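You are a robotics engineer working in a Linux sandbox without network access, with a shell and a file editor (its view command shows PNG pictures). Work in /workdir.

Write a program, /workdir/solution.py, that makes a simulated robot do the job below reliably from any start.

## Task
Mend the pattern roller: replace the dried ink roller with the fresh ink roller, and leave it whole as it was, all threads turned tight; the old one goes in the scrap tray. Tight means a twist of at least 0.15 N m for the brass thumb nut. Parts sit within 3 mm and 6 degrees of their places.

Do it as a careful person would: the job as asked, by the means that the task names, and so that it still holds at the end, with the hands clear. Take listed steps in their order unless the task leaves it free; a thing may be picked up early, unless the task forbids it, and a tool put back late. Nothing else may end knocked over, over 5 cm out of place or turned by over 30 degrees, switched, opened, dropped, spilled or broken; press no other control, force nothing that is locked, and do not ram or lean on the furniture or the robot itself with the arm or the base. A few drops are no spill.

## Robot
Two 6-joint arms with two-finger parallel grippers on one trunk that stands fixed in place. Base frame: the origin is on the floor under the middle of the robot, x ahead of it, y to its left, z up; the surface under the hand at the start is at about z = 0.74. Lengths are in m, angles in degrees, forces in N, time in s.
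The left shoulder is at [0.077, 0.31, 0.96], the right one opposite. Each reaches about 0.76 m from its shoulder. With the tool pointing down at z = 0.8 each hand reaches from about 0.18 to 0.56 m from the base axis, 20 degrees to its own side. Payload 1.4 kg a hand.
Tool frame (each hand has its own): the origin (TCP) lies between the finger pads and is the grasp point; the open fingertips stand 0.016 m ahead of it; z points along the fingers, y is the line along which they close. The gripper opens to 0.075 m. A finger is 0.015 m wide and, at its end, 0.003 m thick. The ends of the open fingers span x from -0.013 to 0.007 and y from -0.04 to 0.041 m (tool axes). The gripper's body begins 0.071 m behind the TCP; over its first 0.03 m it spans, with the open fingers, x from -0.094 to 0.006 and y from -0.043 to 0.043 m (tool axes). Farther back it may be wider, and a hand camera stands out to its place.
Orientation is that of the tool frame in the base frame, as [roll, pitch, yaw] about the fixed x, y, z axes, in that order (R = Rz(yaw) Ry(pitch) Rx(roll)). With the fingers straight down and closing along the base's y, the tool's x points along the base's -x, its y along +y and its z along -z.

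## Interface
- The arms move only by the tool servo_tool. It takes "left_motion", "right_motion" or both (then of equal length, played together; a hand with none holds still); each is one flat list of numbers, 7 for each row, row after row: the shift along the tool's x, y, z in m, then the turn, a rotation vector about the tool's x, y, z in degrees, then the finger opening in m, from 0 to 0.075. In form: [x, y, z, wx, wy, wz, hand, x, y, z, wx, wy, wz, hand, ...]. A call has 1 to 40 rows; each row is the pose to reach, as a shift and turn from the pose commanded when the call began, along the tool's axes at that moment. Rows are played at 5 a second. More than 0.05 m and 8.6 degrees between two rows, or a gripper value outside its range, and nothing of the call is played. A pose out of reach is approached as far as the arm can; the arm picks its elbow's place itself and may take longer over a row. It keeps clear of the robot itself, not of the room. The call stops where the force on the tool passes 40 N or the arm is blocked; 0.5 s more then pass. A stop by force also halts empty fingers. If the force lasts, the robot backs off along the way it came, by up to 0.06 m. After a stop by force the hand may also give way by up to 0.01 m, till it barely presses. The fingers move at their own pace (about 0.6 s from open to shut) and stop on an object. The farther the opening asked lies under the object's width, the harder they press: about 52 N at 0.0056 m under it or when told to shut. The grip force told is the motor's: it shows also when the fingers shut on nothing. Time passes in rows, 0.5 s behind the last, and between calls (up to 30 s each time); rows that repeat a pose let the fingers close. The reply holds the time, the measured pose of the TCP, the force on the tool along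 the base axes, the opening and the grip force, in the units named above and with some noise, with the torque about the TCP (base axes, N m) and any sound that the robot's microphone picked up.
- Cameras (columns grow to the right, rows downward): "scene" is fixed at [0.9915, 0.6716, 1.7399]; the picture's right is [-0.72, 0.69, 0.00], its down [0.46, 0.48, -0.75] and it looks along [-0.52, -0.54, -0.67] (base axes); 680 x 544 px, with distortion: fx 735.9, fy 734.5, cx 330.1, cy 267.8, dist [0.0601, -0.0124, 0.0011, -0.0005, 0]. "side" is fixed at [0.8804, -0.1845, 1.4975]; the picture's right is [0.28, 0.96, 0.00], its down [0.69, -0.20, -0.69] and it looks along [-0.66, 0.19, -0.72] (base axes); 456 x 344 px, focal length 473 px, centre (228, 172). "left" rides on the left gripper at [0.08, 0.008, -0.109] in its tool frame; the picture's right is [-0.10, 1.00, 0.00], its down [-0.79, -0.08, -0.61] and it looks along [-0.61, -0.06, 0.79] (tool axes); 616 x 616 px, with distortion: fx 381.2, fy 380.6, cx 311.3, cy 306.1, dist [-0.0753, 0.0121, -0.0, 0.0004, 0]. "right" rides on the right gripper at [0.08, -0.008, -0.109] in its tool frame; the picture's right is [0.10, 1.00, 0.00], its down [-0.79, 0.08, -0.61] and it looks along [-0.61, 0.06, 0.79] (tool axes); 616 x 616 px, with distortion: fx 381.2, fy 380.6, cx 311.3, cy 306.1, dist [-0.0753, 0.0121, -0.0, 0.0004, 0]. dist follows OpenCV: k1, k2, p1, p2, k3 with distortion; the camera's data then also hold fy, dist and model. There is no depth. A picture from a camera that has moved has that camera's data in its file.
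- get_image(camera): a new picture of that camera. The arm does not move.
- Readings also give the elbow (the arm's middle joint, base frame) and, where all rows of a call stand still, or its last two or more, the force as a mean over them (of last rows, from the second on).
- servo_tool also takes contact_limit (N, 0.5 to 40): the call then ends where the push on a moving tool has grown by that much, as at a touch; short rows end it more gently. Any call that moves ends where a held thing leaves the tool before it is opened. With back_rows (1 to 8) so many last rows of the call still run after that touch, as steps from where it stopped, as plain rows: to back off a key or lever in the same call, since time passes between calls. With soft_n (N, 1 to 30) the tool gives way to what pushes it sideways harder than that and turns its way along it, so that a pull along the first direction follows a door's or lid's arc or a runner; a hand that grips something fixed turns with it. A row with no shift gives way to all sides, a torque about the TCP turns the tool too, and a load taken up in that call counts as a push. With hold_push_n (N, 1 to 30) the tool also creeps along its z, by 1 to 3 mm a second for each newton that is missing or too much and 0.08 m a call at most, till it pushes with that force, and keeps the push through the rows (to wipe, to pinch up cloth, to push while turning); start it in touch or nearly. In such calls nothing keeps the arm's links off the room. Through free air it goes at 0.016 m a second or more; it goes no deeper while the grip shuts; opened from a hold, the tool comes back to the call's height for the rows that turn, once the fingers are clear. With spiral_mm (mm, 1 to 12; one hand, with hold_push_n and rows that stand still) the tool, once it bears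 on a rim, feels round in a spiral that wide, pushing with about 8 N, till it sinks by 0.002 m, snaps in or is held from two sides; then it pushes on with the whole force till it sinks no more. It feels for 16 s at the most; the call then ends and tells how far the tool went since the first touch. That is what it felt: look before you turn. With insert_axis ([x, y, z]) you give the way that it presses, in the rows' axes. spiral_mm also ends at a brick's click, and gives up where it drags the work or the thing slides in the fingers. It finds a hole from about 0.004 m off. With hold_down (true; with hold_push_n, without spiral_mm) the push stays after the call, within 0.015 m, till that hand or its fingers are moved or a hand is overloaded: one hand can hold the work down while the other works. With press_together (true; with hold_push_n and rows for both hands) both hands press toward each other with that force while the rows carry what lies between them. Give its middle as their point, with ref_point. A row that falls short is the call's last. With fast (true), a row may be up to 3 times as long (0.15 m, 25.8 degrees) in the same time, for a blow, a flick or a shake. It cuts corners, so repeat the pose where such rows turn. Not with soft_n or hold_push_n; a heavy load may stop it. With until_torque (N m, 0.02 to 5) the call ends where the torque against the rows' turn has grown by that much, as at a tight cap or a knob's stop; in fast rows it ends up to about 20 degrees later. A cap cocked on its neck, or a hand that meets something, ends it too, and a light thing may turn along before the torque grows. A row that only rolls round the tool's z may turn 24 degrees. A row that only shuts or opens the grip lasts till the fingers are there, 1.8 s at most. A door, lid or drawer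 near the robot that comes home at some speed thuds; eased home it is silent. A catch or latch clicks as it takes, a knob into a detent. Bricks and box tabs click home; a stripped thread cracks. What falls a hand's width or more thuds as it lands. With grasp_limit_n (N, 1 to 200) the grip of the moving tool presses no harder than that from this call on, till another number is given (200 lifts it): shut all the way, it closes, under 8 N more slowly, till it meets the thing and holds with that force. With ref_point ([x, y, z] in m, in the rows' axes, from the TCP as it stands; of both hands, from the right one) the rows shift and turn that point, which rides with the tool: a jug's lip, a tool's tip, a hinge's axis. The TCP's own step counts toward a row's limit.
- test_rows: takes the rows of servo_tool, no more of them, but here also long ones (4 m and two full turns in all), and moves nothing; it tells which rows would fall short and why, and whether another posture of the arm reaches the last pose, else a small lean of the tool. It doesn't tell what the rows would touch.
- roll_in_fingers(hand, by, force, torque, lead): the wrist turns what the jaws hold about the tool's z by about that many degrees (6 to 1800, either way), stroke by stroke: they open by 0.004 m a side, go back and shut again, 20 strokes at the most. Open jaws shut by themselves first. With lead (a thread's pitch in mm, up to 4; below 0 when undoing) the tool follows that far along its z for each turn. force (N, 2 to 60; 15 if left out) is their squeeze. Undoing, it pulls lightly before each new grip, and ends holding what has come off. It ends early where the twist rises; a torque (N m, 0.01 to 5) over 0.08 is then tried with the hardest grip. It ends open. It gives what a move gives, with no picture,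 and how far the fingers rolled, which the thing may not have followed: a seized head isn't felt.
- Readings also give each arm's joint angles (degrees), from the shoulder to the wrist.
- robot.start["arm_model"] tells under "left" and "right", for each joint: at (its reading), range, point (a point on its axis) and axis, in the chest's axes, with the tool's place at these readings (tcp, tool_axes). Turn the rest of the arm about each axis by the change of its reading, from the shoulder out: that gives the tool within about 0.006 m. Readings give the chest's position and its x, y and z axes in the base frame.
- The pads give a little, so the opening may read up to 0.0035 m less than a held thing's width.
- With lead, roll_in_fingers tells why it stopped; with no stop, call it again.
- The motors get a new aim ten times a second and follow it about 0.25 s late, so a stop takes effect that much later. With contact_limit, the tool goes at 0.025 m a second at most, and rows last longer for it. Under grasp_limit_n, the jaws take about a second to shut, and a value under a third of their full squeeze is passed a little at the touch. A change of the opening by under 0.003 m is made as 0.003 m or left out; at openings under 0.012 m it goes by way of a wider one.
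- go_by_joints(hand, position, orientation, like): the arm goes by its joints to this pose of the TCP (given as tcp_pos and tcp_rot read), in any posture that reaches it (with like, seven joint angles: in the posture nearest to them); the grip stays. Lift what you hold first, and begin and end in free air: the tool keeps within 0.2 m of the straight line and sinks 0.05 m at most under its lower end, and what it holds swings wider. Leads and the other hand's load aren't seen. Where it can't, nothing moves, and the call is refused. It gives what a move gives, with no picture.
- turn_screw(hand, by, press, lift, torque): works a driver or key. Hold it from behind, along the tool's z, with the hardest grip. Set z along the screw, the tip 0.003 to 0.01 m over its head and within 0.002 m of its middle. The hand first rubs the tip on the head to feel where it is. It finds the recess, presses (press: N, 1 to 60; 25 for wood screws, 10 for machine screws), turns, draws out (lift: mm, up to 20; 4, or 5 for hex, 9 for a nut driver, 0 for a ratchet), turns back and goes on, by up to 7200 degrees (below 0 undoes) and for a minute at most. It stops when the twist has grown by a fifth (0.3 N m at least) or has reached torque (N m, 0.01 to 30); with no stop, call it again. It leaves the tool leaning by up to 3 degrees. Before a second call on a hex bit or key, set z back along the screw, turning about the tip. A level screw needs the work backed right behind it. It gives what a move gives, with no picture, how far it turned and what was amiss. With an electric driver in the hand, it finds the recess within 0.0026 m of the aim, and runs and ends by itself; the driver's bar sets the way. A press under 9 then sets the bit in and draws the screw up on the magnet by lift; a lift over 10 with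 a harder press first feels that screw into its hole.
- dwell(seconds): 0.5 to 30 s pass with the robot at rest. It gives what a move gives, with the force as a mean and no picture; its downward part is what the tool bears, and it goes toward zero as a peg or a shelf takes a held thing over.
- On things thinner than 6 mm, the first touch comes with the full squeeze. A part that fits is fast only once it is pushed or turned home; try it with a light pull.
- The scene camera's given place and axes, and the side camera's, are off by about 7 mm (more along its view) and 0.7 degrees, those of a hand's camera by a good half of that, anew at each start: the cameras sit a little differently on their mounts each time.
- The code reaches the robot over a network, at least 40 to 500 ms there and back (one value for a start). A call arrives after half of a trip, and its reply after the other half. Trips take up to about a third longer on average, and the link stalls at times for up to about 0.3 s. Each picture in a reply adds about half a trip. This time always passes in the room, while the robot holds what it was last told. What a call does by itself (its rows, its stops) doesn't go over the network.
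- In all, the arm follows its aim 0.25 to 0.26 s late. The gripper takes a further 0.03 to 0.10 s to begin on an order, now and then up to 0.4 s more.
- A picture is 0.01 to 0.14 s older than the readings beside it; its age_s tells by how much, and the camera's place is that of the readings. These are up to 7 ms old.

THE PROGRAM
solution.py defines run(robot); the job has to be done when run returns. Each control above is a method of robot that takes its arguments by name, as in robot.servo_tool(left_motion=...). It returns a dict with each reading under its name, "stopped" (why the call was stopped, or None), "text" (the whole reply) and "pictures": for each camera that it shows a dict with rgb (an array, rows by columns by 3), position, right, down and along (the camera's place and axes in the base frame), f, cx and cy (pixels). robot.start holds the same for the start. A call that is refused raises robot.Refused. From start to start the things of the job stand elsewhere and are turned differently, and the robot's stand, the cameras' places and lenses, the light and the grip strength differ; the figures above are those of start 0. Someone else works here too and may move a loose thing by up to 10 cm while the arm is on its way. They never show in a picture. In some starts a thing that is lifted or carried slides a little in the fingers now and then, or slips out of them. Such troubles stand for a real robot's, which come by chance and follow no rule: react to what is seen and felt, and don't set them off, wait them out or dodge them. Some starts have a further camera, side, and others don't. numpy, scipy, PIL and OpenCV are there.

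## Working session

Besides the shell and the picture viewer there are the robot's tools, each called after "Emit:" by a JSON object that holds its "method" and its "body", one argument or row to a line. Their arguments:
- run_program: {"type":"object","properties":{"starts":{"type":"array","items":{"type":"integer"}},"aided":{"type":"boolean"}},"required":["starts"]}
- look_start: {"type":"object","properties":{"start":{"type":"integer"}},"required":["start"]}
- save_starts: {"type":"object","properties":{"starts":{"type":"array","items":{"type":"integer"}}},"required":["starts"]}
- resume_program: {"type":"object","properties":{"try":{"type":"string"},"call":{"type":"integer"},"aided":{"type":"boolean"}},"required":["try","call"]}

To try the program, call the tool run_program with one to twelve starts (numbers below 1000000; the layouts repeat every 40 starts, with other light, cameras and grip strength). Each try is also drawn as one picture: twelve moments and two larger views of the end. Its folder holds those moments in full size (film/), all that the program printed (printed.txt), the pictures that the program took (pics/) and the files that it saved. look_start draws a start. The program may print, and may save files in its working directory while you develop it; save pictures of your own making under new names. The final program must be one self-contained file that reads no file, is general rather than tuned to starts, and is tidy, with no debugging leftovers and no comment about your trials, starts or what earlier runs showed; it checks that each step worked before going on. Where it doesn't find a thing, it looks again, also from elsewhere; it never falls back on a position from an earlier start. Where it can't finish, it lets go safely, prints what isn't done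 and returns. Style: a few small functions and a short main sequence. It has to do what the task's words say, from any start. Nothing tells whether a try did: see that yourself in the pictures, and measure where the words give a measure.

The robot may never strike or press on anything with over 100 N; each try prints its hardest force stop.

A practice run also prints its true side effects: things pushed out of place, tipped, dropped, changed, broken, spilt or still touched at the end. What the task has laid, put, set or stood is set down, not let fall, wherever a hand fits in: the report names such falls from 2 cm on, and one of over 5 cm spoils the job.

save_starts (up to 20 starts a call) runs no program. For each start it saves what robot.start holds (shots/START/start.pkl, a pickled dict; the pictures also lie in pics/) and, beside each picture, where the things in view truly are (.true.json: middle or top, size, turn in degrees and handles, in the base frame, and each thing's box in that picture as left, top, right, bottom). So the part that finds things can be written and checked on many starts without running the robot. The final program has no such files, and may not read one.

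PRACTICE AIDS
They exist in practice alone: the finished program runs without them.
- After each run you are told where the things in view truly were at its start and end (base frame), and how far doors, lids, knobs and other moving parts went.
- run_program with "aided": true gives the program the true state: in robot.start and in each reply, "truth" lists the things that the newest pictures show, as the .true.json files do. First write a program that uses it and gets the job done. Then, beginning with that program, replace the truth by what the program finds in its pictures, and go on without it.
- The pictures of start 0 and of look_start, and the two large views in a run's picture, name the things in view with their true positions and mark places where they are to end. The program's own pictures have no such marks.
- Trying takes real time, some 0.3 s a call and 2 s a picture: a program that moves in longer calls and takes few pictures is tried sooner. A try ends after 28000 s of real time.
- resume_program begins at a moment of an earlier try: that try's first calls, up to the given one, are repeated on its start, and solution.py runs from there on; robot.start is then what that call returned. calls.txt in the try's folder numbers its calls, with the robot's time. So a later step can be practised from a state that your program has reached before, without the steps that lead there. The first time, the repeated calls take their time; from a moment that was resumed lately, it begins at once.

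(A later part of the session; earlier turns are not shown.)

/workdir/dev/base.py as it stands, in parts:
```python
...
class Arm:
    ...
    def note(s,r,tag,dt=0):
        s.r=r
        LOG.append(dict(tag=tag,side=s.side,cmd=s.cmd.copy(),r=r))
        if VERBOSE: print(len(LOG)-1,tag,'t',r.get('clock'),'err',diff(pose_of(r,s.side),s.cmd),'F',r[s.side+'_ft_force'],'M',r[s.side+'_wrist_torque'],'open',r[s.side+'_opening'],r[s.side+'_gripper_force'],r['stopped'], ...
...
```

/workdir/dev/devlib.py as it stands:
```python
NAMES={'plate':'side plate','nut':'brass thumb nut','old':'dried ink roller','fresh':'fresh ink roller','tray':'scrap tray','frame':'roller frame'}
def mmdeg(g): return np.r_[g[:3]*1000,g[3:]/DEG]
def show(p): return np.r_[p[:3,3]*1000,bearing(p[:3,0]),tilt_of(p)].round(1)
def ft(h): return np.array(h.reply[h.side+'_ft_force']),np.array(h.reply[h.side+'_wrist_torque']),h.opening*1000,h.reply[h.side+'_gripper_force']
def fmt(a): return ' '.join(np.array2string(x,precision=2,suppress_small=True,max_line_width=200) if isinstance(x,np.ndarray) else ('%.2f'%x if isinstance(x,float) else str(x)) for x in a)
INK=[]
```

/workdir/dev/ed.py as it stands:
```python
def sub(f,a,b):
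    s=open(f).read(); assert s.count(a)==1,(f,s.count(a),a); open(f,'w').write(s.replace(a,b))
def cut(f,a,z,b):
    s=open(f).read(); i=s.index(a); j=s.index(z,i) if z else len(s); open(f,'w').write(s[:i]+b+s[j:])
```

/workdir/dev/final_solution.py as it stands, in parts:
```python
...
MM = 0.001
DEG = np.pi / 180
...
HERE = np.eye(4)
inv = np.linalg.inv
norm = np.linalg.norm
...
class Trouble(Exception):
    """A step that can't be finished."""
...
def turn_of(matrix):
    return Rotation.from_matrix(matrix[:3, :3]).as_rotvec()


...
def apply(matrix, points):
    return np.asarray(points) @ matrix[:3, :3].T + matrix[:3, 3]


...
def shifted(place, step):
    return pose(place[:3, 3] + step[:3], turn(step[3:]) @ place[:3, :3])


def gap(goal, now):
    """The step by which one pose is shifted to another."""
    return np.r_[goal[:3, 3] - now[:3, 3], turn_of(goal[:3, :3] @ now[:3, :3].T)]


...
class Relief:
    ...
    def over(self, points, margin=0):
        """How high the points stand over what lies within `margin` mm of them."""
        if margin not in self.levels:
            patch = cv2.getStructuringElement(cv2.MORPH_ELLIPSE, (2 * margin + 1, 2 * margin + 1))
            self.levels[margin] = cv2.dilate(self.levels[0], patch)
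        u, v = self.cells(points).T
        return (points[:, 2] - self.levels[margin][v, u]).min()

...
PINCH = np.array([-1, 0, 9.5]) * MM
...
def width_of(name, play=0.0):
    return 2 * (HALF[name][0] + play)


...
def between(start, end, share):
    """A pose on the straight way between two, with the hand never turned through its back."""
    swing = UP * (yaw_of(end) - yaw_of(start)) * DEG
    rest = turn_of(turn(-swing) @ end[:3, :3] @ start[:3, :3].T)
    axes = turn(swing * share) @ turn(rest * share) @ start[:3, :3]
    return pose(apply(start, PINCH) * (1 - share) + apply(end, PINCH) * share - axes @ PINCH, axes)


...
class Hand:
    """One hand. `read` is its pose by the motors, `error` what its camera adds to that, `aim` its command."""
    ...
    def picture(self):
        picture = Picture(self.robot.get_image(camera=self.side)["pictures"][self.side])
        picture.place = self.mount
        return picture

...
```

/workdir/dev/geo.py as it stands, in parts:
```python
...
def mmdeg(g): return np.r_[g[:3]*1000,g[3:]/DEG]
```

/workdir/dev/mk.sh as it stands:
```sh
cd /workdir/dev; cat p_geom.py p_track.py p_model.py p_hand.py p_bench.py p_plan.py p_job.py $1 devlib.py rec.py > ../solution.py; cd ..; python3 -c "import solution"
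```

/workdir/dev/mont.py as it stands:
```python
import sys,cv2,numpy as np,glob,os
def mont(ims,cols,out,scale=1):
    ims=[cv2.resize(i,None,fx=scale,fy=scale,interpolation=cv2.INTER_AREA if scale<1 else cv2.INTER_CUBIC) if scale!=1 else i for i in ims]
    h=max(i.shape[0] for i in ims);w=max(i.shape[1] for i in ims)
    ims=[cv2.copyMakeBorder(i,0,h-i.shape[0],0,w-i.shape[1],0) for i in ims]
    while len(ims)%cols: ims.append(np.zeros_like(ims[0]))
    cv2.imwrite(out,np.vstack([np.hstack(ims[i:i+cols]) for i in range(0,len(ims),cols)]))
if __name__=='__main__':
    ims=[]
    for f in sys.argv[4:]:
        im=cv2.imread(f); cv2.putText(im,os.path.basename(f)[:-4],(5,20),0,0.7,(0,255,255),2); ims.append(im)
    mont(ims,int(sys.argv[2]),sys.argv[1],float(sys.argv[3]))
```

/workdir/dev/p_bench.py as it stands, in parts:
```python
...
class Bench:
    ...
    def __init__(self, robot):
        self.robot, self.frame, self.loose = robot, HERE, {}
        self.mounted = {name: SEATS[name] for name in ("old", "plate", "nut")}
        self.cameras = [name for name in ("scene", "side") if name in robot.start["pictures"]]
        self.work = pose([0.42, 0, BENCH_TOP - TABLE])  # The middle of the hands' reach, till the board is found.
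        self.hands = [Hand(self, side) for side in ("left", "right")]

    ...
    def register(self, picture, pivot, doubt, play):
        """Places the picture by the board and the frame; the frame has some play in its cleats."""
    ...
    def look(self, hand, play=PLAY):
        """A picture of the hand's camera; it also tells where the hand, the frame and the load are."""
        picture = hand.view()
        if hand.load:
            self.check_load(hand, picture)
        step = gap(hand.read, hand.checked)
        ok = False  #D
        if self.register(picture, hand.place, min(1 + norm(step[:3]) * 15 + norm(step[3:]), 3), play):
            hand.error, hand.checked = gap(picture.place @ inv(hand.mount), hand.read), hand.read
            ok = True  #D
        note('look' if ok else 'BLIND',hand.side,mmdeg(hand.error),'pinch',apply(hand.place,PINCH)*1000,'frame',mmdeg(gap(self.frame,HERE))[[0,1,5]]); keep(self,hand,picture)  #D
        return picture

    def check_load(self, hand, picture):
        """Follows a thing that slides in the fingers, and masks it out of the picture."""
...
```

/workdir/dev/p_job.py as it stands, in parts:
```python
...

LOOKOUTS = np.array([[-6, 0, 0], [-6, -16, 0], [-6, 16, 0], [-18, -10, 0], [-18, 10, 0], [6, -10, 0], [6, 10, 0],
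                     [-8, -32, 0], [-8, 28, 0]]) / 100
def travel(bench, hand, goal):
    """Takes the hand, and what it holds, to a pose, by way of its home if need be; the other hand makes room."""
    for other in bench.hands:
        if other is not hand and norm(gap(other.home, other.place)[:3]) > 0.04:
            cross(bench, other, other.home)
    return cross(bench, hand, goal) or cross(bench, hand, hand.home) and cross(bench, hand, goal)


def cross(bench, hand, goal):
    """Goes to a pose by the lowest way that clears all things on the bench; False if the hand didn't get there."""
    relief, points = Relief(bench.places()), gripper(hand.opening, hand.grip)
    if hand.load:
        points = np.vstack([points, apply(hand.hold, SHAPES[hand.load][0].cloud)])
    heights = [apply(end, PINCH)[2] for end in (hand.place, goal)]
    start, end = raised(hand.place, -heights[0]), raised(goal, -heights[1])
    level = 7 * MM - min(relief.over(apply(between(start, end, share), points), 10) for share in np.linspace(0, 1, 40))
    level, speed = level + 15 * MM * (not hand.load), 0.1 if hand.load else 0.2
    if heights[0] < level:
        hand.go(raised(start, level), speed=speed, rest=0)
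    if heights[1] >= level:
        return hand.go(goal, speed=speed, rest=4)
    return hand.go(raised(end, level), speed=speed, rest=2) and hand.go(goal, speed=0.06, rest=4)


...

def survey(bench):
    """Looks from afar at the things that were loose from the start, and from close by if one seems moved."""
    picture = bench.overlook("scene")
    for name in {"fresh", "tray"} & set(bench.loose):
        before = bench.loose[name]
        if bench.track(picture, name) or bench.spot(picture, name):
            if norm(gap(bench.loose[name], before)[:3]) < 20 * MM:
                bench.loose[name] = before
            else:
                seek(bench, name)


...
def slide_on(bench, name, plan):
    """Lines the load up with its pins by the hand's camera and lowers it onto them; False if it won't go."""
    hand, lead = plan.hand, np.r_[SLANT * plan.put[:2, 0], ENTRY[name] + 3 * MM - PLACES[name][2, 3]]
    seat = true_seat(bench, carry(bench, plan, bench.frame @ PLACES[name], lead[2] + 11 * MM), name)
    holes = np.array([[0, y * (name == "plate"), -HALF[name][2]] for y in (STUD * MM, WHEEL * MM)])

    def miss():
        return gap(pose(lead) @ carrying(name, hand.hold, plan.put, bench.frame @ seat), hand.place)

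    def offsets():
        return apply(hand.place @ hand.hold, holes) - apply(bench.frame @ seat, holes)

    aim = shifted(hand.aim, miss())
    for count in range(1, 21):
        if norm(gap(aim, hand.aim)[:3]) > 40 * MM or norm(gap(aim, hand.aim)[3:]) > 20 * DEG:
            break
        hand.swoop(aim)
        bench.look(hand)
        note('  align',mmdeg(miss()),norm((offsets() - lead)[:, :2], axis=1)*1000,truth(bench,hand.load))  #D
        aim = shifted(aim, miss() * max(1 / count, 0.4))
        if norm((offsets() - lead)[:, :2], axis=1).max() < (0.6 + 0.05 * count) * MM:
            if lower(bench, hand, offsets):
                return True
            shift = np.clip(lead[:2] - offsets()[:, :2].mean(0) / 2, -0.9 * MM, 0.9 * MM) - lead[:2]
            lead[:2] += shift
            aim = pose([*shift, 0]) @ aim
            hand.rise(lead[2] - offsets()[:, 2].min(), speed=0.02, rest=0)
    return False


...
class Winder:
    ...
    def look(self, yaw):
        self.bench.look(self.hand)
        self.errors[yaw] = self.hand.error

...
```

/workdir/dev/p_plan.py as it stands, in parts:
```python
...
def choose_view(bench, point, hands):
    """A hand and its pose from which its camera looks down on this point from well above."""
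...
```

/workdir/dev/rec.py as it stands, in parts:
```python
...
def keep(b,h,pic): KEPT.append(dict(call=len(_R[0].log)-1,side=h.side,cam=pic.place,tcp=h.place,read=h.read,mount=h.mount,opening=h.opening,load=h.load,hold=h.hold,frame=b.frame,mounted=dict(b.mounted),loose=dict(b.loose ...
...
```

```bash
cd /workdir; python3 dev/sum.py 023_start98 | cut -c1-400; grep -v '   fit' runs/023_start98/notes.txt | awk '/plan fresh/{p=1} p' | cut -c1-175 | head -75
```

```text
== 023_start98 423 883s real time 1405.18 | The job is not done: the fresh roller is nowhere to be seen.
  spot:fresh spot:tray spot:tray 14strokes 
  112 nut l[-10. 15. 3.6 0. 15. 0. ] lift4/0.1 
  138 plate r[90. 15. 5.5 -2. 15. 0. ] lift5/0.1 
  167 old l[-90. 15. 5. 0. 15. 0.] lift7/-0.0 
  199 fresh l[-4.31 15. 7. 0. 29.75 0. ] slid(4.9 10.8 0.2)@217 BLIND@217 BLIND@222 
  223 fresh l[-90. 15. 5. 0. 15. 0.] BLIND@239 BLIND@241 BLIND@243 BLIND@245 BLIND@247 BLIND@249 BLIND@251 BLIND@253 BLIND@255 BLIND@257 al8>z33.81 BLIND@259 al0>z33.37 BLIND@262 BLIND@264 BLIND@266 BLIND@268 BLIND@270 BLIND@272 BLIND@274 al6>z31.66 BLIND@276 al0>z31.53 BLIND@279 BLIND@281 al1>z31.71 BLIND@283 al0>z31.61 BLIND@286 BLIND@288 al1>z31.63 BLIND@290 al0>z31.62 BLIND@293 BLIND@295 al1>z
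  331 fresh l[-50. 15. 5. 0. 15. 0.] spot:fresh BLIND@338 spot:fresh 
  338 fresh l[-90. 22. 5. 0. 22. 0.] 
  342 fresh l[30. 15. 5. 0. 15. 0.] 
  346 fresh l[-50. 22. 5. 0. 22. 0.] 
  350 fresh l[70. 15. 5. 0. 15. 0.] 
  354 fresh l[-10. 22. 5. 0. 22. 0.] 
  358 fresh l[-90. 29. 5. 0. 29. 0.] 
  362 fresh r[70. 29. 5. 0. 29. 0.] BLIND@370 BLIND@375 BLIND@378 BLIND@380 al1>z-1.59 BLIND@385 BLIND@389 spot:fresh BLIND@393 BLIND@395 BLIND@398 BLIND@401 BLIND@405 BLIND@415
199 372s plan fresh left [-4.31 15.    7.    0.   29.75  0.  ] put 30.00 29.75 [-40.  100.   12.7   0.    0. ] (46,)
203 382s look left [-8.69  9.95 -3.25  0.58  1.67 -0.48] pinch [ 56.94 -15.48  47.79] frame [ 1.05 -0.34  0.22]
203 382s    track fresh 0.85 [ 52.4 -17.8   8.2  -1.7  16.7] T(51,-17,10 -109/16)
205 384s look left [-8.38 11.55 -3.63  0.6   1.41 -0.32] pinch [ 55.43 -14.03  42.17] frame [ 1.09 -0.2   0.42]
205 384s    track fresh 0.89 [ 52.7 -18.3   8.5   4.3  16.2] T(51,-17,10 -109/16)
207 388s look left [-8.71 11.03 -4.5   0.76  1.93 -0.3 ] pinch [ 56.28 -16.54   9.87] frame [ 1.17 -0.46  0.12]
207 388s    track fresh 0.90 [ 52.4 -17.6   8.1   1.   16.7] T(51,-17,10 -109/16)
212 397s gripped fresh [ 2.6 -1.   0.2] [ 0.01  0.04 -0.04] 27.80 19.30
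213 397s look left [-8.06 11.94 -4.67  0.6   2.   -0.31] pinch [ 54.43 -17.57  10.54] frame [ 1.13 -0.31  0.2 ]
213 397s    track fresh 0.79 [ 52.5 -17.9   7.9   5.1  16.7] T(51,-17,10 -109/16)
213 397s hold fresh [-1.92 -0.3  -2.6 ]
217 405s    load fresh 0.13 0.96 177 [ 4.89 -0.06 10.81 -0.07  0.19  0.06] tilt 0.33
217 405s BLIND left [-8.06 11.94 -4.67  0.6   2.   -0.31] pinch [-36.28 100.92  41.14] frame [ 1.13 -0.31  0.2 ]
219 409s    short ["stopped in row 8 (left hand): the force on the tool changed by as much as was asked; the commanded pose now lies on the row's line, as far along as th"] [0
219 409s down [-37.6 101.6  11.5  34.2   0.5] -1.18 T(-39,99,14 -77/2)
222 412s BLIND left [-8.06 11.94 -4.67  0.6   2.   -0.31] pinch [-38.14 100.83  60.47] frame [ 1.13 -0.31  0.2 ]
222 412s    track fresh 0.95 [-38.8 100.4  12.7  26.8   0. ] T(-39,100,13 -77/0)
223 412s    track tray 0 [-120.6   82.5   13.5   26.9    3. ] T(-119,82,12 -61/0)
223 412s    track fresh 0.97 [-38.5  99.6  12.7  32.6   0. ] T(-39,100,13 -77/0)
223 412s plan fresh left [-90.  15.   5.   0.  15.   0.] put -90.00 15.00 [ 1.1 -0.3 21.   0.2  0. ] (46,)
227 423s look left [-9.45  8.33 -1.39  0.37  0.94 -0.2 ] pinch [-37.39  98.85  60.29] frame [ 0.93 -0.32  0.14]
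227 423s    track fresh 0.96 [-38.9  99.8  12.7  30.5   0. ] T(-39,100,13 -77/0)
229 426s look left [-9.81  7.96 -1.5   0.36  0.91 -0.32] pinch [-36.91 101.42  50.46] frame [ 0.8  -0.32  0.09]
229 426s    track fresh 0.96 [-38.9  99.8  12.7  11.6   0. ] T(-39,100,13 -77/0)
231 430s look left [-9.56  8.04 -1.35  0.29  0.91 -0.49] pinch [-35.77 102.    17.51] frame [ 0.79 -0.32  0.1 ]
231 430s    track fresh 0.98 [-38.9  99.7  12.7  10.9   0. ] T(-39,100,13 -77/0)
235 437s gripped fresh [ 0.5 -0.3  0.2] [ 0.    0.02 -0.01] 27.70 18.90
236 437s look left [-9.02  9.27 -1.74  0.25  0.99 -0.25] pinch [-37.42 100.17  15.54] frame [ 0.83 -0.31  0.08]
236 437s    track fresh 0.97 [-37.4  99.4  12.7  46.2   0. ] T(-37,100,13 -76/0)
236 437s hold fresh [ 0.01 -0.73 -2.83]
239 442s    load fresh 0.95 0.94 152 [ 0.28  0.03 -0.42  0.04 -0.25 -0.02] tilt 0.63
239 442s BLIND left [-9.02  9.27 -1.74  0.25  0.99 -0.25] pinch [ 3.3   0.62 73.65] frame [ 0.83 -0.31  0.08]
239 442s post 0.07 5 [ 0.28 -0.01]
241 446s    load fresh 0.99 0.97 158 [ 0.16  0.01 -0.23  0.08 -0.05 -0.02] tilt 0.56
241 446s BLIND left [-9.02  9.27 -1.74  0.25  0.99 -0.25] pinch [ 4.96  0.5  66.72] frame [ 0.83 -0.31  0.08]
241 446s   align [-4.08 -0.37 -4.91 -0.1   0.55 -0.3 ] [4.34 4.34] T(7,1,65 -76/1)
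243 449s    load fresh 0.99 0.99 159 [-0.06 -0.02  0.03  0.16 -0.13 -0.04] tilt 2.62
243 449s BLIND left [-9.02  9.27 -1.74  0.25  0.99 -0.25] pinch [12.   -2.07 64.74] frame [ 0.83 -0.31  0.08]
243 449s   align [-10.77   2.21  -2.89   0.25   2.6   -0.39] [12.1 12.1] T(16,-1,62 -75/4)
245 453s    load fresh 0.96 0.97 154 [ 0.09  0.03 -0.13 -0.18  0.17  0.05] tilt 0.40
245 453s BLIND left [-9.02  9.27 -1.74  0.25  0.99 -0.25] pinch [-1.01  0.02 65.22] frame [ 0.83 -0.31  0.08]
245 453s   align [ 1.71  0.04 -3.5  -0.04 -0.4   0.05] [1.88 1.88] T(1,1,65 -76/1)
247 456s    load fresh 0.94 0.94 150 [-0.02  0.02 -0.06 -0.29 -0.06  0.08] tilt 0.20
247 456s BLIND left [-9.02  9.27 -1.74  0.25  0.99 -0.25] pinch [-0.92 -0.08 64.82] frame [ 0.83 -0.31  0.08]
247 456s   align [ 1.64  0.14 -3.16  0.02 -0.2  -0.02] [1.73 1.73] T(1,0,64 -76/1)
249 460s    load fresh 0.94 0.94 150 [-0.01  0.02 -0.02 -0.15  0.03  0.04] tilt 0.16
249 460s BLIND left [-9.02  9.27 -1.74  0.25  0.99 -0.25] pinch [-0.43 -0.   64.53] frame [ 0.83 -0.31  0.08]
249 460s   align [ 1.14  0.05 -2.89  0.08 -0.14 -0.1 ] [1.2 1.2] T(2,0,64 -76/1)
251 463s    load fresh 0.93 0.93 148 [ 0.01  0.02 -0.05 -0.18 -0.01  0.05] tilt 0.25
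251 463s BLIND left [-9.02  9.27 -1.74  0.25  0.99 -0.25] pinch [-1.01  0.1  63.73] frame [ 0.83 -0.31  0.08]
251 463s   align [ 1.75 -0.07 -2.14  0.1   0.23 -0.05] [1.66 1.66] T(2,0,64 -76/1)
253 467s    load fresh 0.93 0.93 148 [-0.    0.01 -0.   -0.07 -0.02  0.02] tilt 0.24
253 467s BLIND left [-9.02  9.27 -1.74  0.25  0.99 -0.25] pinch [-0.42 -0.2  63.33] frame [ 0.83 -0.31  0.08]
253 467s   align [ 1.16  0.23 -1.74  0.11  0.21 -0.12] [1.1 1.1] T(2,0,64 -76/1)
255 470s    load fresh 0.92 0.92 147 [ 0.04  0.01 -0.07 -0.03 -0.07  0.01] tilt 0.37
255 470s BLIND left [-9.02  9.27 -1.74  0.25  0.99 -0.25] pinch [ 0.08 -0.32 63.14] frame [ 0.83 -0.31  0.08]
255 470s   align [ 0.66  0.27 -1.59  0.28  0.24 -0.13] [0.67 0.67] T(3,-1,64 -76/1)
256 473s    short ["stopped in row 8 (left hand): the force on the tool changed by as much as was asked; the commanded pose now lies on the row's line, as far along as th"] [ 
257 473s    load fresh 0.90 0.91 143 [-0.19 -0.05  0.01 -0.01 -0.46  0.  ] tilt 5.89
257 473s BLIND left [-9.02  9.27 -1.74  0.25  0.99 -0.25] pinch [23.61 -4.23 56.71] frame [ 0.83 -0.31  0.08]
257 473s lowered [24.34 -4.46 33.81] [24.34 -4.46 33.81] [ 0.7  1.  -2. ] [ 0.   -0.02 -0.01] 27.80 18.80 T(25,-3,53 -76/7) T(26,-54,25 -100/73)
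258 476s    short ["stopped in row 9 (left hand): the force on the tool changed by as much as was asked; the commanded pose now lies on the row's line, as far along as th"] [-
259 476s    load fresh 0.92 0.92 145 [-0.05  0.    0.04  0.01  0.01 -0.  ] tilt 5.76
259 476s BLIND left [-9.02  9.27 -1.74  0.25  0.99 -0.25] pinch [23.7  -4.02 56.3 ] frame [ 0.83 -0.31  0.08]
259 476s lowered [24.41 -4.26 33.37] [24.41 -4.26 33.37] [-1.2  1.3  1. ] [-0.02 -0.02 -0.01] 27.80 19.20 T(25,-3,53 -76/6) T(26,-54,25 -100/74)
262 481s    load fresh 0.89 0.89 141 [-0.01  0.01  0.01 -0.06 -0.01  0.01] tilt 5.31
262 481s BLIND left [-9.02  9.27 -1.74  0.25  0.99 -0.25] pinch [21.53 -3.17 56.08] frame [ 0.83 -0.31  0.08]
262 481s   align [-20.88   3.87   5.54   1.     5.22  -0.12] [23.44 23.44] T(23,-2,53 -76/6)
264 484s    load fresh 0.97 0.97 154 [-0.02  0.03  0.01 -0.04 -0.08  0.02] tilt 3.21
264 484s BLIND left [-9.02  9.27 -1.74  0.25  0.99 -0.25] pinch [12.19 -2.06 57.63] frame [ 0.83 -0.31  0.08]
264 484s   align [-11.9    2.83   3.95   0.65   3.15   0.15] [13.55 13.55] T(13,-1,55 -76/4)
266 488s    load fresh 0.95 0.95 150 [ 0.05 -0.01 -0.05  0.05  0.11 -0.02] tilt 1.97
266 488s BLIND left [-9.02  9.27 -1.74  0.25  0.99 -0.25] pinch [ 7.04 -0.49 58.21] frame [ 0.83 -0.31  0.08]
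266 488s   align [-6.91  1.26  3.31  0.31  1.94 -0.14] [7.85 7.85] T(8,0,55 -75/3)
268 491s    load fresh 0.91 0.91 144 [ 0.02  0.02 -0.03 -0.06  0.02  0.01] tilt 1.17
```

View /workdir/runs/023_start98/film.png

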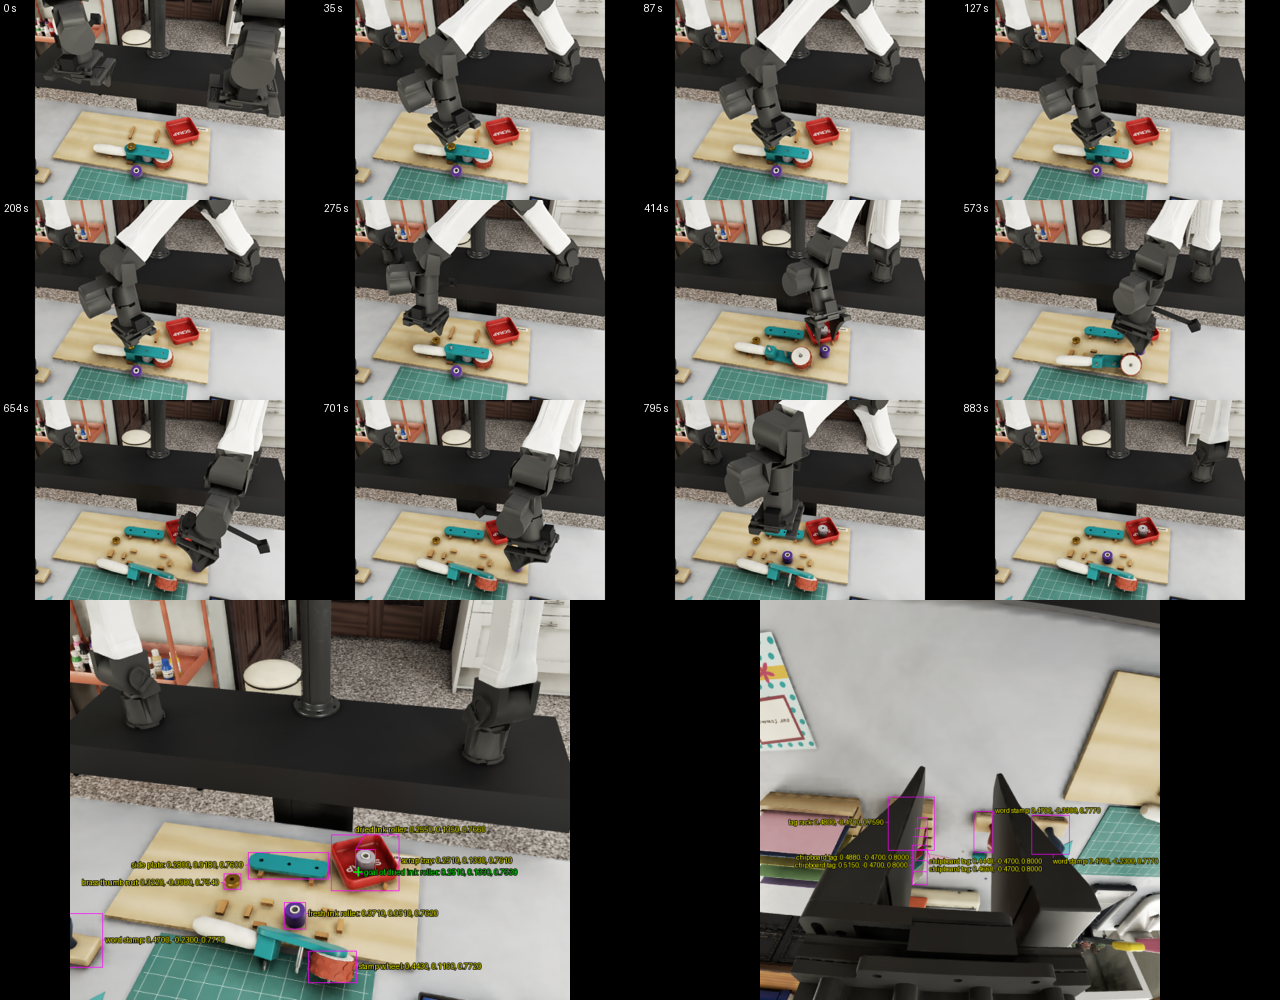

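```bash
cd /workdir/dev; cat vw.py; S=0.75 python3 vw.py 023_start98 213 217 222 223 227 239; python3 - <<'E'
from load import *
L=pickle.load(open('/workdir/runs/023_start98/log.pkl','rb'))
W=np.array([.37,.051,.749])
for c in range(212,224):
    n,kw,r=L[c]; T={t['name']:t for t in r.get('truth') or []}; t=T.get('roller frame'); f=T.get('fresh ink roller')
    print(c,n,r.get('clock'),len(kw.get('left_motion',[]))//7,(np.array(r['left_tcp_pos'])-W)*1000 if 'left_tcp_pos' in r else '',r.get('left_ft_force'),r.get('stopped') and 'STOP',[k for k in r if 'sound' in k],(t['centre']-W)*1000 if t else '',t and (t['yaw'],t['tilt']))
E
```

```text
from load import *
# overlay of the model as believed at the given looks:  vw.py RUN calls...
import sys
def views(run,cs,s=1,names=None):
    L=calls(run); K=pickle.load(open(rundir(run)+'/kept.pkl','rb')); ims=[]
    for k in K:
        if k['call'] not in cs: continue
        pic=Picture(data(L[k['call']][2]['pictures'][k['side']])); pic.place=k['cam']
        P={**FIXED,'frame':k['frame'],**k['loose'],**{n:k['frame']@p for n,p in k['mounted'].items()}}
        if k['load']: P[k['load']]=k['tcp']@k['hold']
        o=Outline(pic,placed(P),spacing=5)
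        im=draw(pic,outline=o,s=s); cv2.putText(im,str(k['call']),(5,20),0,.7,(0,0,255),2); ims.append(im)
    return ims
if __name__=='__main__':
    s=float(os.environ.get('S',1))
    ims=views(sys.argv[1],set(map(int,sys.argv[2:])),s)
    ims=[im[:int(430*s)] for im in ims]
    while len(ims)%2: ims.append(ims[0]*0)
    cv2.imwrite('/workdir/v/m.png',np.vstack([np.hstack(ims[i:i+2]) for i in range(0,len(ims),2)]))
212 servo_tool 397.3 5 [ 49.1 -23.5  24.1] [2.6, -1.0, 0.2] None [] [  1. -49.  26.] (-90.0, 0)
213 get_image None 0  None None [] [  1. -49.  26.] (-90.0, 0)
214 servo_tool 399.4 5 [ 51.7 -22.   78.4] [-0.4, 0.6, -1.2] None [] [  1. -49.  26.] (-90.0, 0)
215 servo_tool 402.8 14 [-44.1  91.7  78.9] [-0.2, 0.3, -0.1] None [] [  2. -50.  31.] (-95.0, 16)
216 servo_tool 405.1 8 [-43.8  91.4  53.3] [-0.8, 0.1, 0.1] None [] [  2. -50.  31.] (-95.0, 16)
217 get_image None 0  None None [] [  2. -50.  31.] (-95.0, 16)
218 servo_tool 406.8 3 [-46.5  91.8  47.7] [0.1, 1.6, 0.3] None [] [  2. -50.  31.] (-95.0, 16)
219 servo_tool 409.0 12 [-45.6  91.7  38.5] [0.0, 0.1, 0.2] STOP [] [  2. -50.  31.] (-95.0, 16)
220 servo_tool 410.5 3 [-46.3  91.8  38.3] [0.9, -0.2, 0.0] None [] [  2. -50.  31.] (-95.0, 16)
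221 servo_tool 412.9 9 [-45.7  91.3  72.6] [0.7, -0.1, -1.6] None [] [  2. -50.  31.] (-95.0, 16)
222 get_image None 0  None None [] [  2. -50.  31.] (-95.0, 16)
223 get_image None 0  None None [] [  2. -50.  31.] (-95.0, 16)
```

View /workdir/v/m.png

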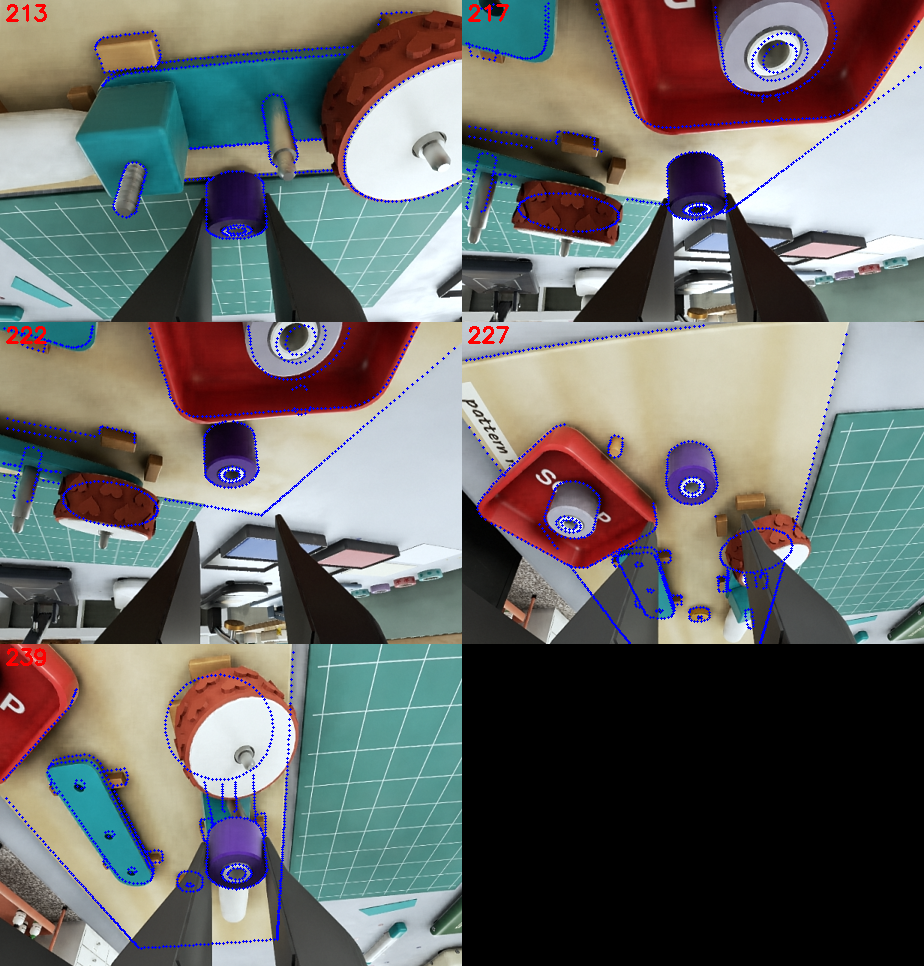

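```bash
cd /workdir; python3 dev/sum.py 023 | grep -E 'slid|SLIP|BLIND|SHORT|SOUND|z[2-9][0-9]?\.|z1[0-9]|EMPTY|==' | grep -v start98 | cut -c1-200 | grep -v -E '^  (199|223|331|362) fresh' | sed 's/| The thumb.*//'; cat > dev/t44.py <<'E'
import glob,re,numpy as np
for d in sorted(glob.glob('/workdir/runs/0[12]*/notes.txt')):
    if int(d.split('/')[-2][:3])<15: continue
    prev=''; o=[]
    for l in open(d):
        w=l.split()
        if len(w)<4: continue
        if w[2]=='load':
            m=[float(x) for x in l[l.index('[')+1:l.index(']')].split()]
            if max(float(w[4]),float(w[5]))>.55 and (np.hypot(m[0],m[2])>2.5 or abs(m[4])>5): o.append('%s@%s(%.1f %.1f %.0f; after %s)'%(w[3],w[0],m[0],m[2],m[4],prev))
        if w[2]=='SLIP': o.append('SLIP %s@%s after %s'%(w[3],w[0],prev))
        if w[2] in('hold','lifted?','align','lowered','down','post','track'): prev=w[2]+w[0]
    if o: print(d.split('/')[-2],*o)
E
python3 dev/t44.py
```

```text
== 023_start60 398 767s real time 1344.99 
== 023_start62 412 741s real time 1274.70 
  225 plate l[-90. 15. 5.5 -2. 15. 0. ] slid(0.4 -1.1 0.7)@241 al2>z0.24 
== 023_start65 449 941s real time 1548.03 
  203 fresh l[-90. 15. 5. 0. 15. 0.] al3>z28.13 al0>z28.18 al1>z28.21 al0>z28.17 al3>z0.07 
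  248 plate r[90. 15. 5.5 -2. 15. 0. ] slid(0.5 -1.1 0.5)@265 al4>z-0.18 
== 023_start66 440 814s real time 1407.63 
  142 plate l[-90. 15. 5.5 -2. 15. 0. ] slid(-1.1 -0.2 -0.5)@152 lift4/-0.0 slid(0.6 1.6 0.1)@161 
  257 nut l[-50. 15. 3.6 0. 15. 0. ] SHORT@272['stopped in row 5 (left hand): the held thing left the tool; the commanded pose is now th SLIP nut T(-54,-110,5 118/0)@272 spot:nut spot:nut spot:nut 
== 023_start68 410 828s real time 1427.27 
== 023_start72 398 747s real time 1323.63 
  195 fresh l[-90. 15. 5. 0. 15. 0.] al2>z39.07 al0>z-0.32 
== 023_start73 434 783s real time 1350.23 
  201 fresh l[-90. 15. 5. 0. 15. 0.] slid(0.9 -1.1 0.1)@215 al3>z28.1 al0>z-0.19 
== 023_start74 405 754s real time 1325.79 
  200 fresh l[-90. 15. 5. 0. 15. 0.] al3>z28.19 al0>z-0.04 
== 023_start77 426 777s real time 1355.63 
  167 old r[90. 15. 5. 0. 15. 0.] slid(-0.4 -1.1 0.0)@183 lift6/0.1 
== 023_start78 427 813s real time 1426.35 
  165 old r[90. 15. 5. 0. 15. 0.] slid(-0.6 -1.3 -0.7)@176 lift5/0.1 
== 023_start79 428 836s real time 1445.14 
  135 plate r[90. 15. 5.5 -2. 15. 0. ] slid(0.3 1.6 0.3)@151 lift5/0.0 
  162 old r[90. 15. 5. 0. 15. 0.] slid(-0.8 -1.4 -0.5)@174 lift4/0.1 
  191 fresh l[-90. 15. 5. 0. 15. 0.] al5>z27.76 al0>z-0.31 
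015_start18 SLIP plate@142 after lifted?139
015_start23 SLIP plate@157 after lifted?155
017_start23 nut@121(1.9 2.0 2; after lifted?119) nut@123(-1.4 2.2 -1; after lifted?121) SLIP fresh@214 after hold212
018_start53 SLIP nut@130 after lifted?126 nut@383(-2.5 4.2 -3; after hold382) SLIP nut@487 after hold486
020_start46 SLIP plate@194 after lifted?193
020_start55 SLIP nut@286 after hold285
020_start61 SLIP nut@159 after lifted?155 plate@177(-1.1 -2.8 0; after hold176) plate@184(1.5 3.5 0; after lifted?179)
023_start66 SLIP nut@272 after hold271
023_start98 fresh@217(4.9 10.8 0; after hold213)
```

```bash
cd /workdir; for f in runs/0{16,17,18,19,20,22,23}*/notes.txt; do grep -v -E '   (fit|load)' $f | awk -v f=$f '/BLIND/{b=1; next} b{c[$3]++; b=0} END{s=""; for(k in c) s=s" "k":"c[k]; if(s) print f,s}'; done; cat runs/0{20,22,23}*/notes.txt | grep -A2 -E '^ *[0-9]+ +[0-9]+s    fit' | awk '$3=="fit"{m=$5} $3=="align"{print m}' | sort -n | awk '{a[NR]=$1} END{print NR,a[1],a[int(NR*.1)],a[int(NR*.2)],a[int(NR*.5)]}'; cat runs/0{20,22,23}*/notes.txt | awk '$3=="post"{print $4}' | sort -n | head -12 | xargs
```

```text
runs/016_start18/notes.txt  short:1 track:1
runs/016_start23/notes.txt  track:1
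runs/017_start23/notes.txt  track:2
runs/018_start53/notes.txt  align:2 lowered:1 seated:5 short:1 spot:4 lifted?:2 post:1 look:1 track:20
runs/020_start76/notes.txt  track:3
runs/022_start52/notes.txt  short:1 track:1
runs/022_start61/notes.txt  track:1
runs/023_start98/notes.txt  align:21 down:1 lowered:16 seated:8 short:1 spot:1 post:2 track:3
266 0.32 0.74 0.79 0.84
0.00 0.07 0.63 0.64 0.66 0.67 0.69 0.69 0.70 0.71 0.71 0.72
```

```bash
cd /workdir/dev; python3 - <<'E'
from ed import *
sub('p_job.py','''    level = 7 * MM - min(relief.over(apply(between(start, end, share), points), 10) for share in np.linspace(0, 1, 40))
    level, speed = level + 15 * MM * (not hand.load), 0.1 if hand.load else 0.2
''','''    shares, speed = np.linspace(0, 1, 40), 0.1 if hand.load else 0.2
    level = HEADROOM - min(relief.over(apply(between(start, end, share), points), 10) for share in shares)
''')
sub('p_job.py','''LOOKOUTS = np.array(''','''HEADROOM = 22 * MM  # Enough also for a load that slides down in the fingers on the way.
LOOKOUTS = np.array(''')
sub('p_bench.py','''        self.robot, self.frame, self.loose = robot, HERE, {}
''','''        self.robot, self.frame, self.loose, self.sure = robot, HERE, {}, False
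''')
cut('p_bench.py','''        ok = False  #D''','''        return picture

    def check_load''','''        self.sure = self.register(picture, hand.place, min(1 + norm(step[:3]) * 15 + norm(step[3:]), 3), play)
        if self.sure:
            hand.error, hand.checked = gap(picture.place @ inv(hand.mount), hand.read), hand.read
        note('look' if self.sure else 'BLIND',hand.side,mmdeg(hand.error),'pinch',apply(hand.place,PINCH)*1000,'frame',mmdeg(gap(self.frame,HERE))[[0,1,5]]); keep(self,hand,picture)  #D
''')
sub('p_bench.py','''        """A picture of the hand's camera; it also tells where the hand, the frame and the load are."""''','''        """A picture of the hand's camera; it tells where the load is and, if `sure`, the hand and the frame."""''')
sub('p_job.py','''        if norm(gap(aim, hand.aim)[:3]) > 40 * MM or norm(gap(aim, hand.aim)[3:]) > 20 * DEG:
            break
''','''        if not bench.sure or norm(gap(aim, hand.aim)[:3]) > 40 * MM or norm(gap(aim, hand.aim)[3:]) > 20 * DEG:
            break
''')
sub('p_job.py','''        if norm((offsets() - lead)[:, :2], axis=1).max() < (0.6 + 0.05 * count) * MM:''','''        if bench.sure and norm((offsets() - lead)[:, :2], axis=1).max() < (0.6 + 0.05 * count) * MM:''')
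sub('p_job.py','''def survey(bench):
''','''def check_frame(bench):
    """Looks at the frame from well above if the last look didn't make it out."""
    for point in LOOKOUTS[:3]:
        hand, place = choose_view(bench, point, bench.hands)
        if hand and not bench.sure:
            travel(bench, hand, place)
            bench.look(hand)
    if not bench.sure:
        raise Trouble("the roller frame does not lie in its cleats")


def survey(bench):
''')
sub('p_job.py','''            continue
        survey(bench)
''','''            continue
        check_frame(bench)
        survey(bench)
''')
E
python3 - <<'E'
import sys; sys.path.insert(0,'/workdir/dev')
from ed import *
sub('/workdir/dev/p_job.py','''    for point in LOOKOUTS[:3]:
        hand, place = choose_view(bench, point, bench.hands)
        if hand and not bench.sure:
            travel(bench, hand, place)
            bench.look(hand)
    if not bench.sure:
        raise Trouble("the roller frame does not lie in its cleats")
''','''    for point in LOOKOUTS:
        if bench.sure:
            return
        hand, place = choose_view(bench, point / 2, bench.hands)
        if hand:
            travel(bench, hand, place)
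            bench.look(hand)
    raise Trouble("the roller frame does not lie in its cleats")
''')
E
cat > x_drop.py <<'E'


# ---- development only: lets go of each load once, somewhere on its way
_play,_cross,_move=Hand.play,cross,move
_X=dict(rng=None,wait=None,done=set(),inside=False)
def _mv(bench,name,plan,put):
    if _X['rng'] is None: _X['rng']=np.random.default_rng(int(abs(sum(bench.robot.start['left_tcp_pos']))*1e4))
    key=(name,put.__name__); _X['wait']=None
    if key not in _X['done']: _X['done'].add(key); _X['wait']=int(_X['rng'].integers(1,22))
    return _move(bench,name,plan,put)
def _cr(*a):
    _X['inside']=True
    try: return _cross(*a)
    finally: _X['inside']=False
def _pl(self,aims,**o):
    if self.load and _X['inside'] and _X['wait'] is not None:
        k=_X['wait']
        if k>=len(aims): _X['wait']-=len(aims)
        else:
            _X['wait']=None; seq=[(a,0) for a in aims[:k]]+[(a,width_of(self.load,3*MM)) for a in (aims+aims[-1:]*3)[k:k+3]]; seq+=[(seq[-1][0],0)]*4; rows=[]
            for a,g in seq:
                st=inv(self.aim)@a; rows+=[*st[:3,3],*turn_of(st)/DEG,g]
            note('SOUND drop',self.load,show(shifted(aims[k],self.error)@self.hold)[:3])
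            self.reply=self.robot.servo_tool(**{self.side+'_motion':[float(v) for v in rows]}); self.sent=self.bench.work@self.read
            raise Slip
    return _play(self,aims,**o)
Hand.play,cross,move=_pl,_cr,_mv
E
sh mk.sh x_drop.py; python3 final.py
```

```text
once: ['run']
undefined: {'trouble'}
long: []
1440 lines
unused in rim {'place', 'eye'}
```

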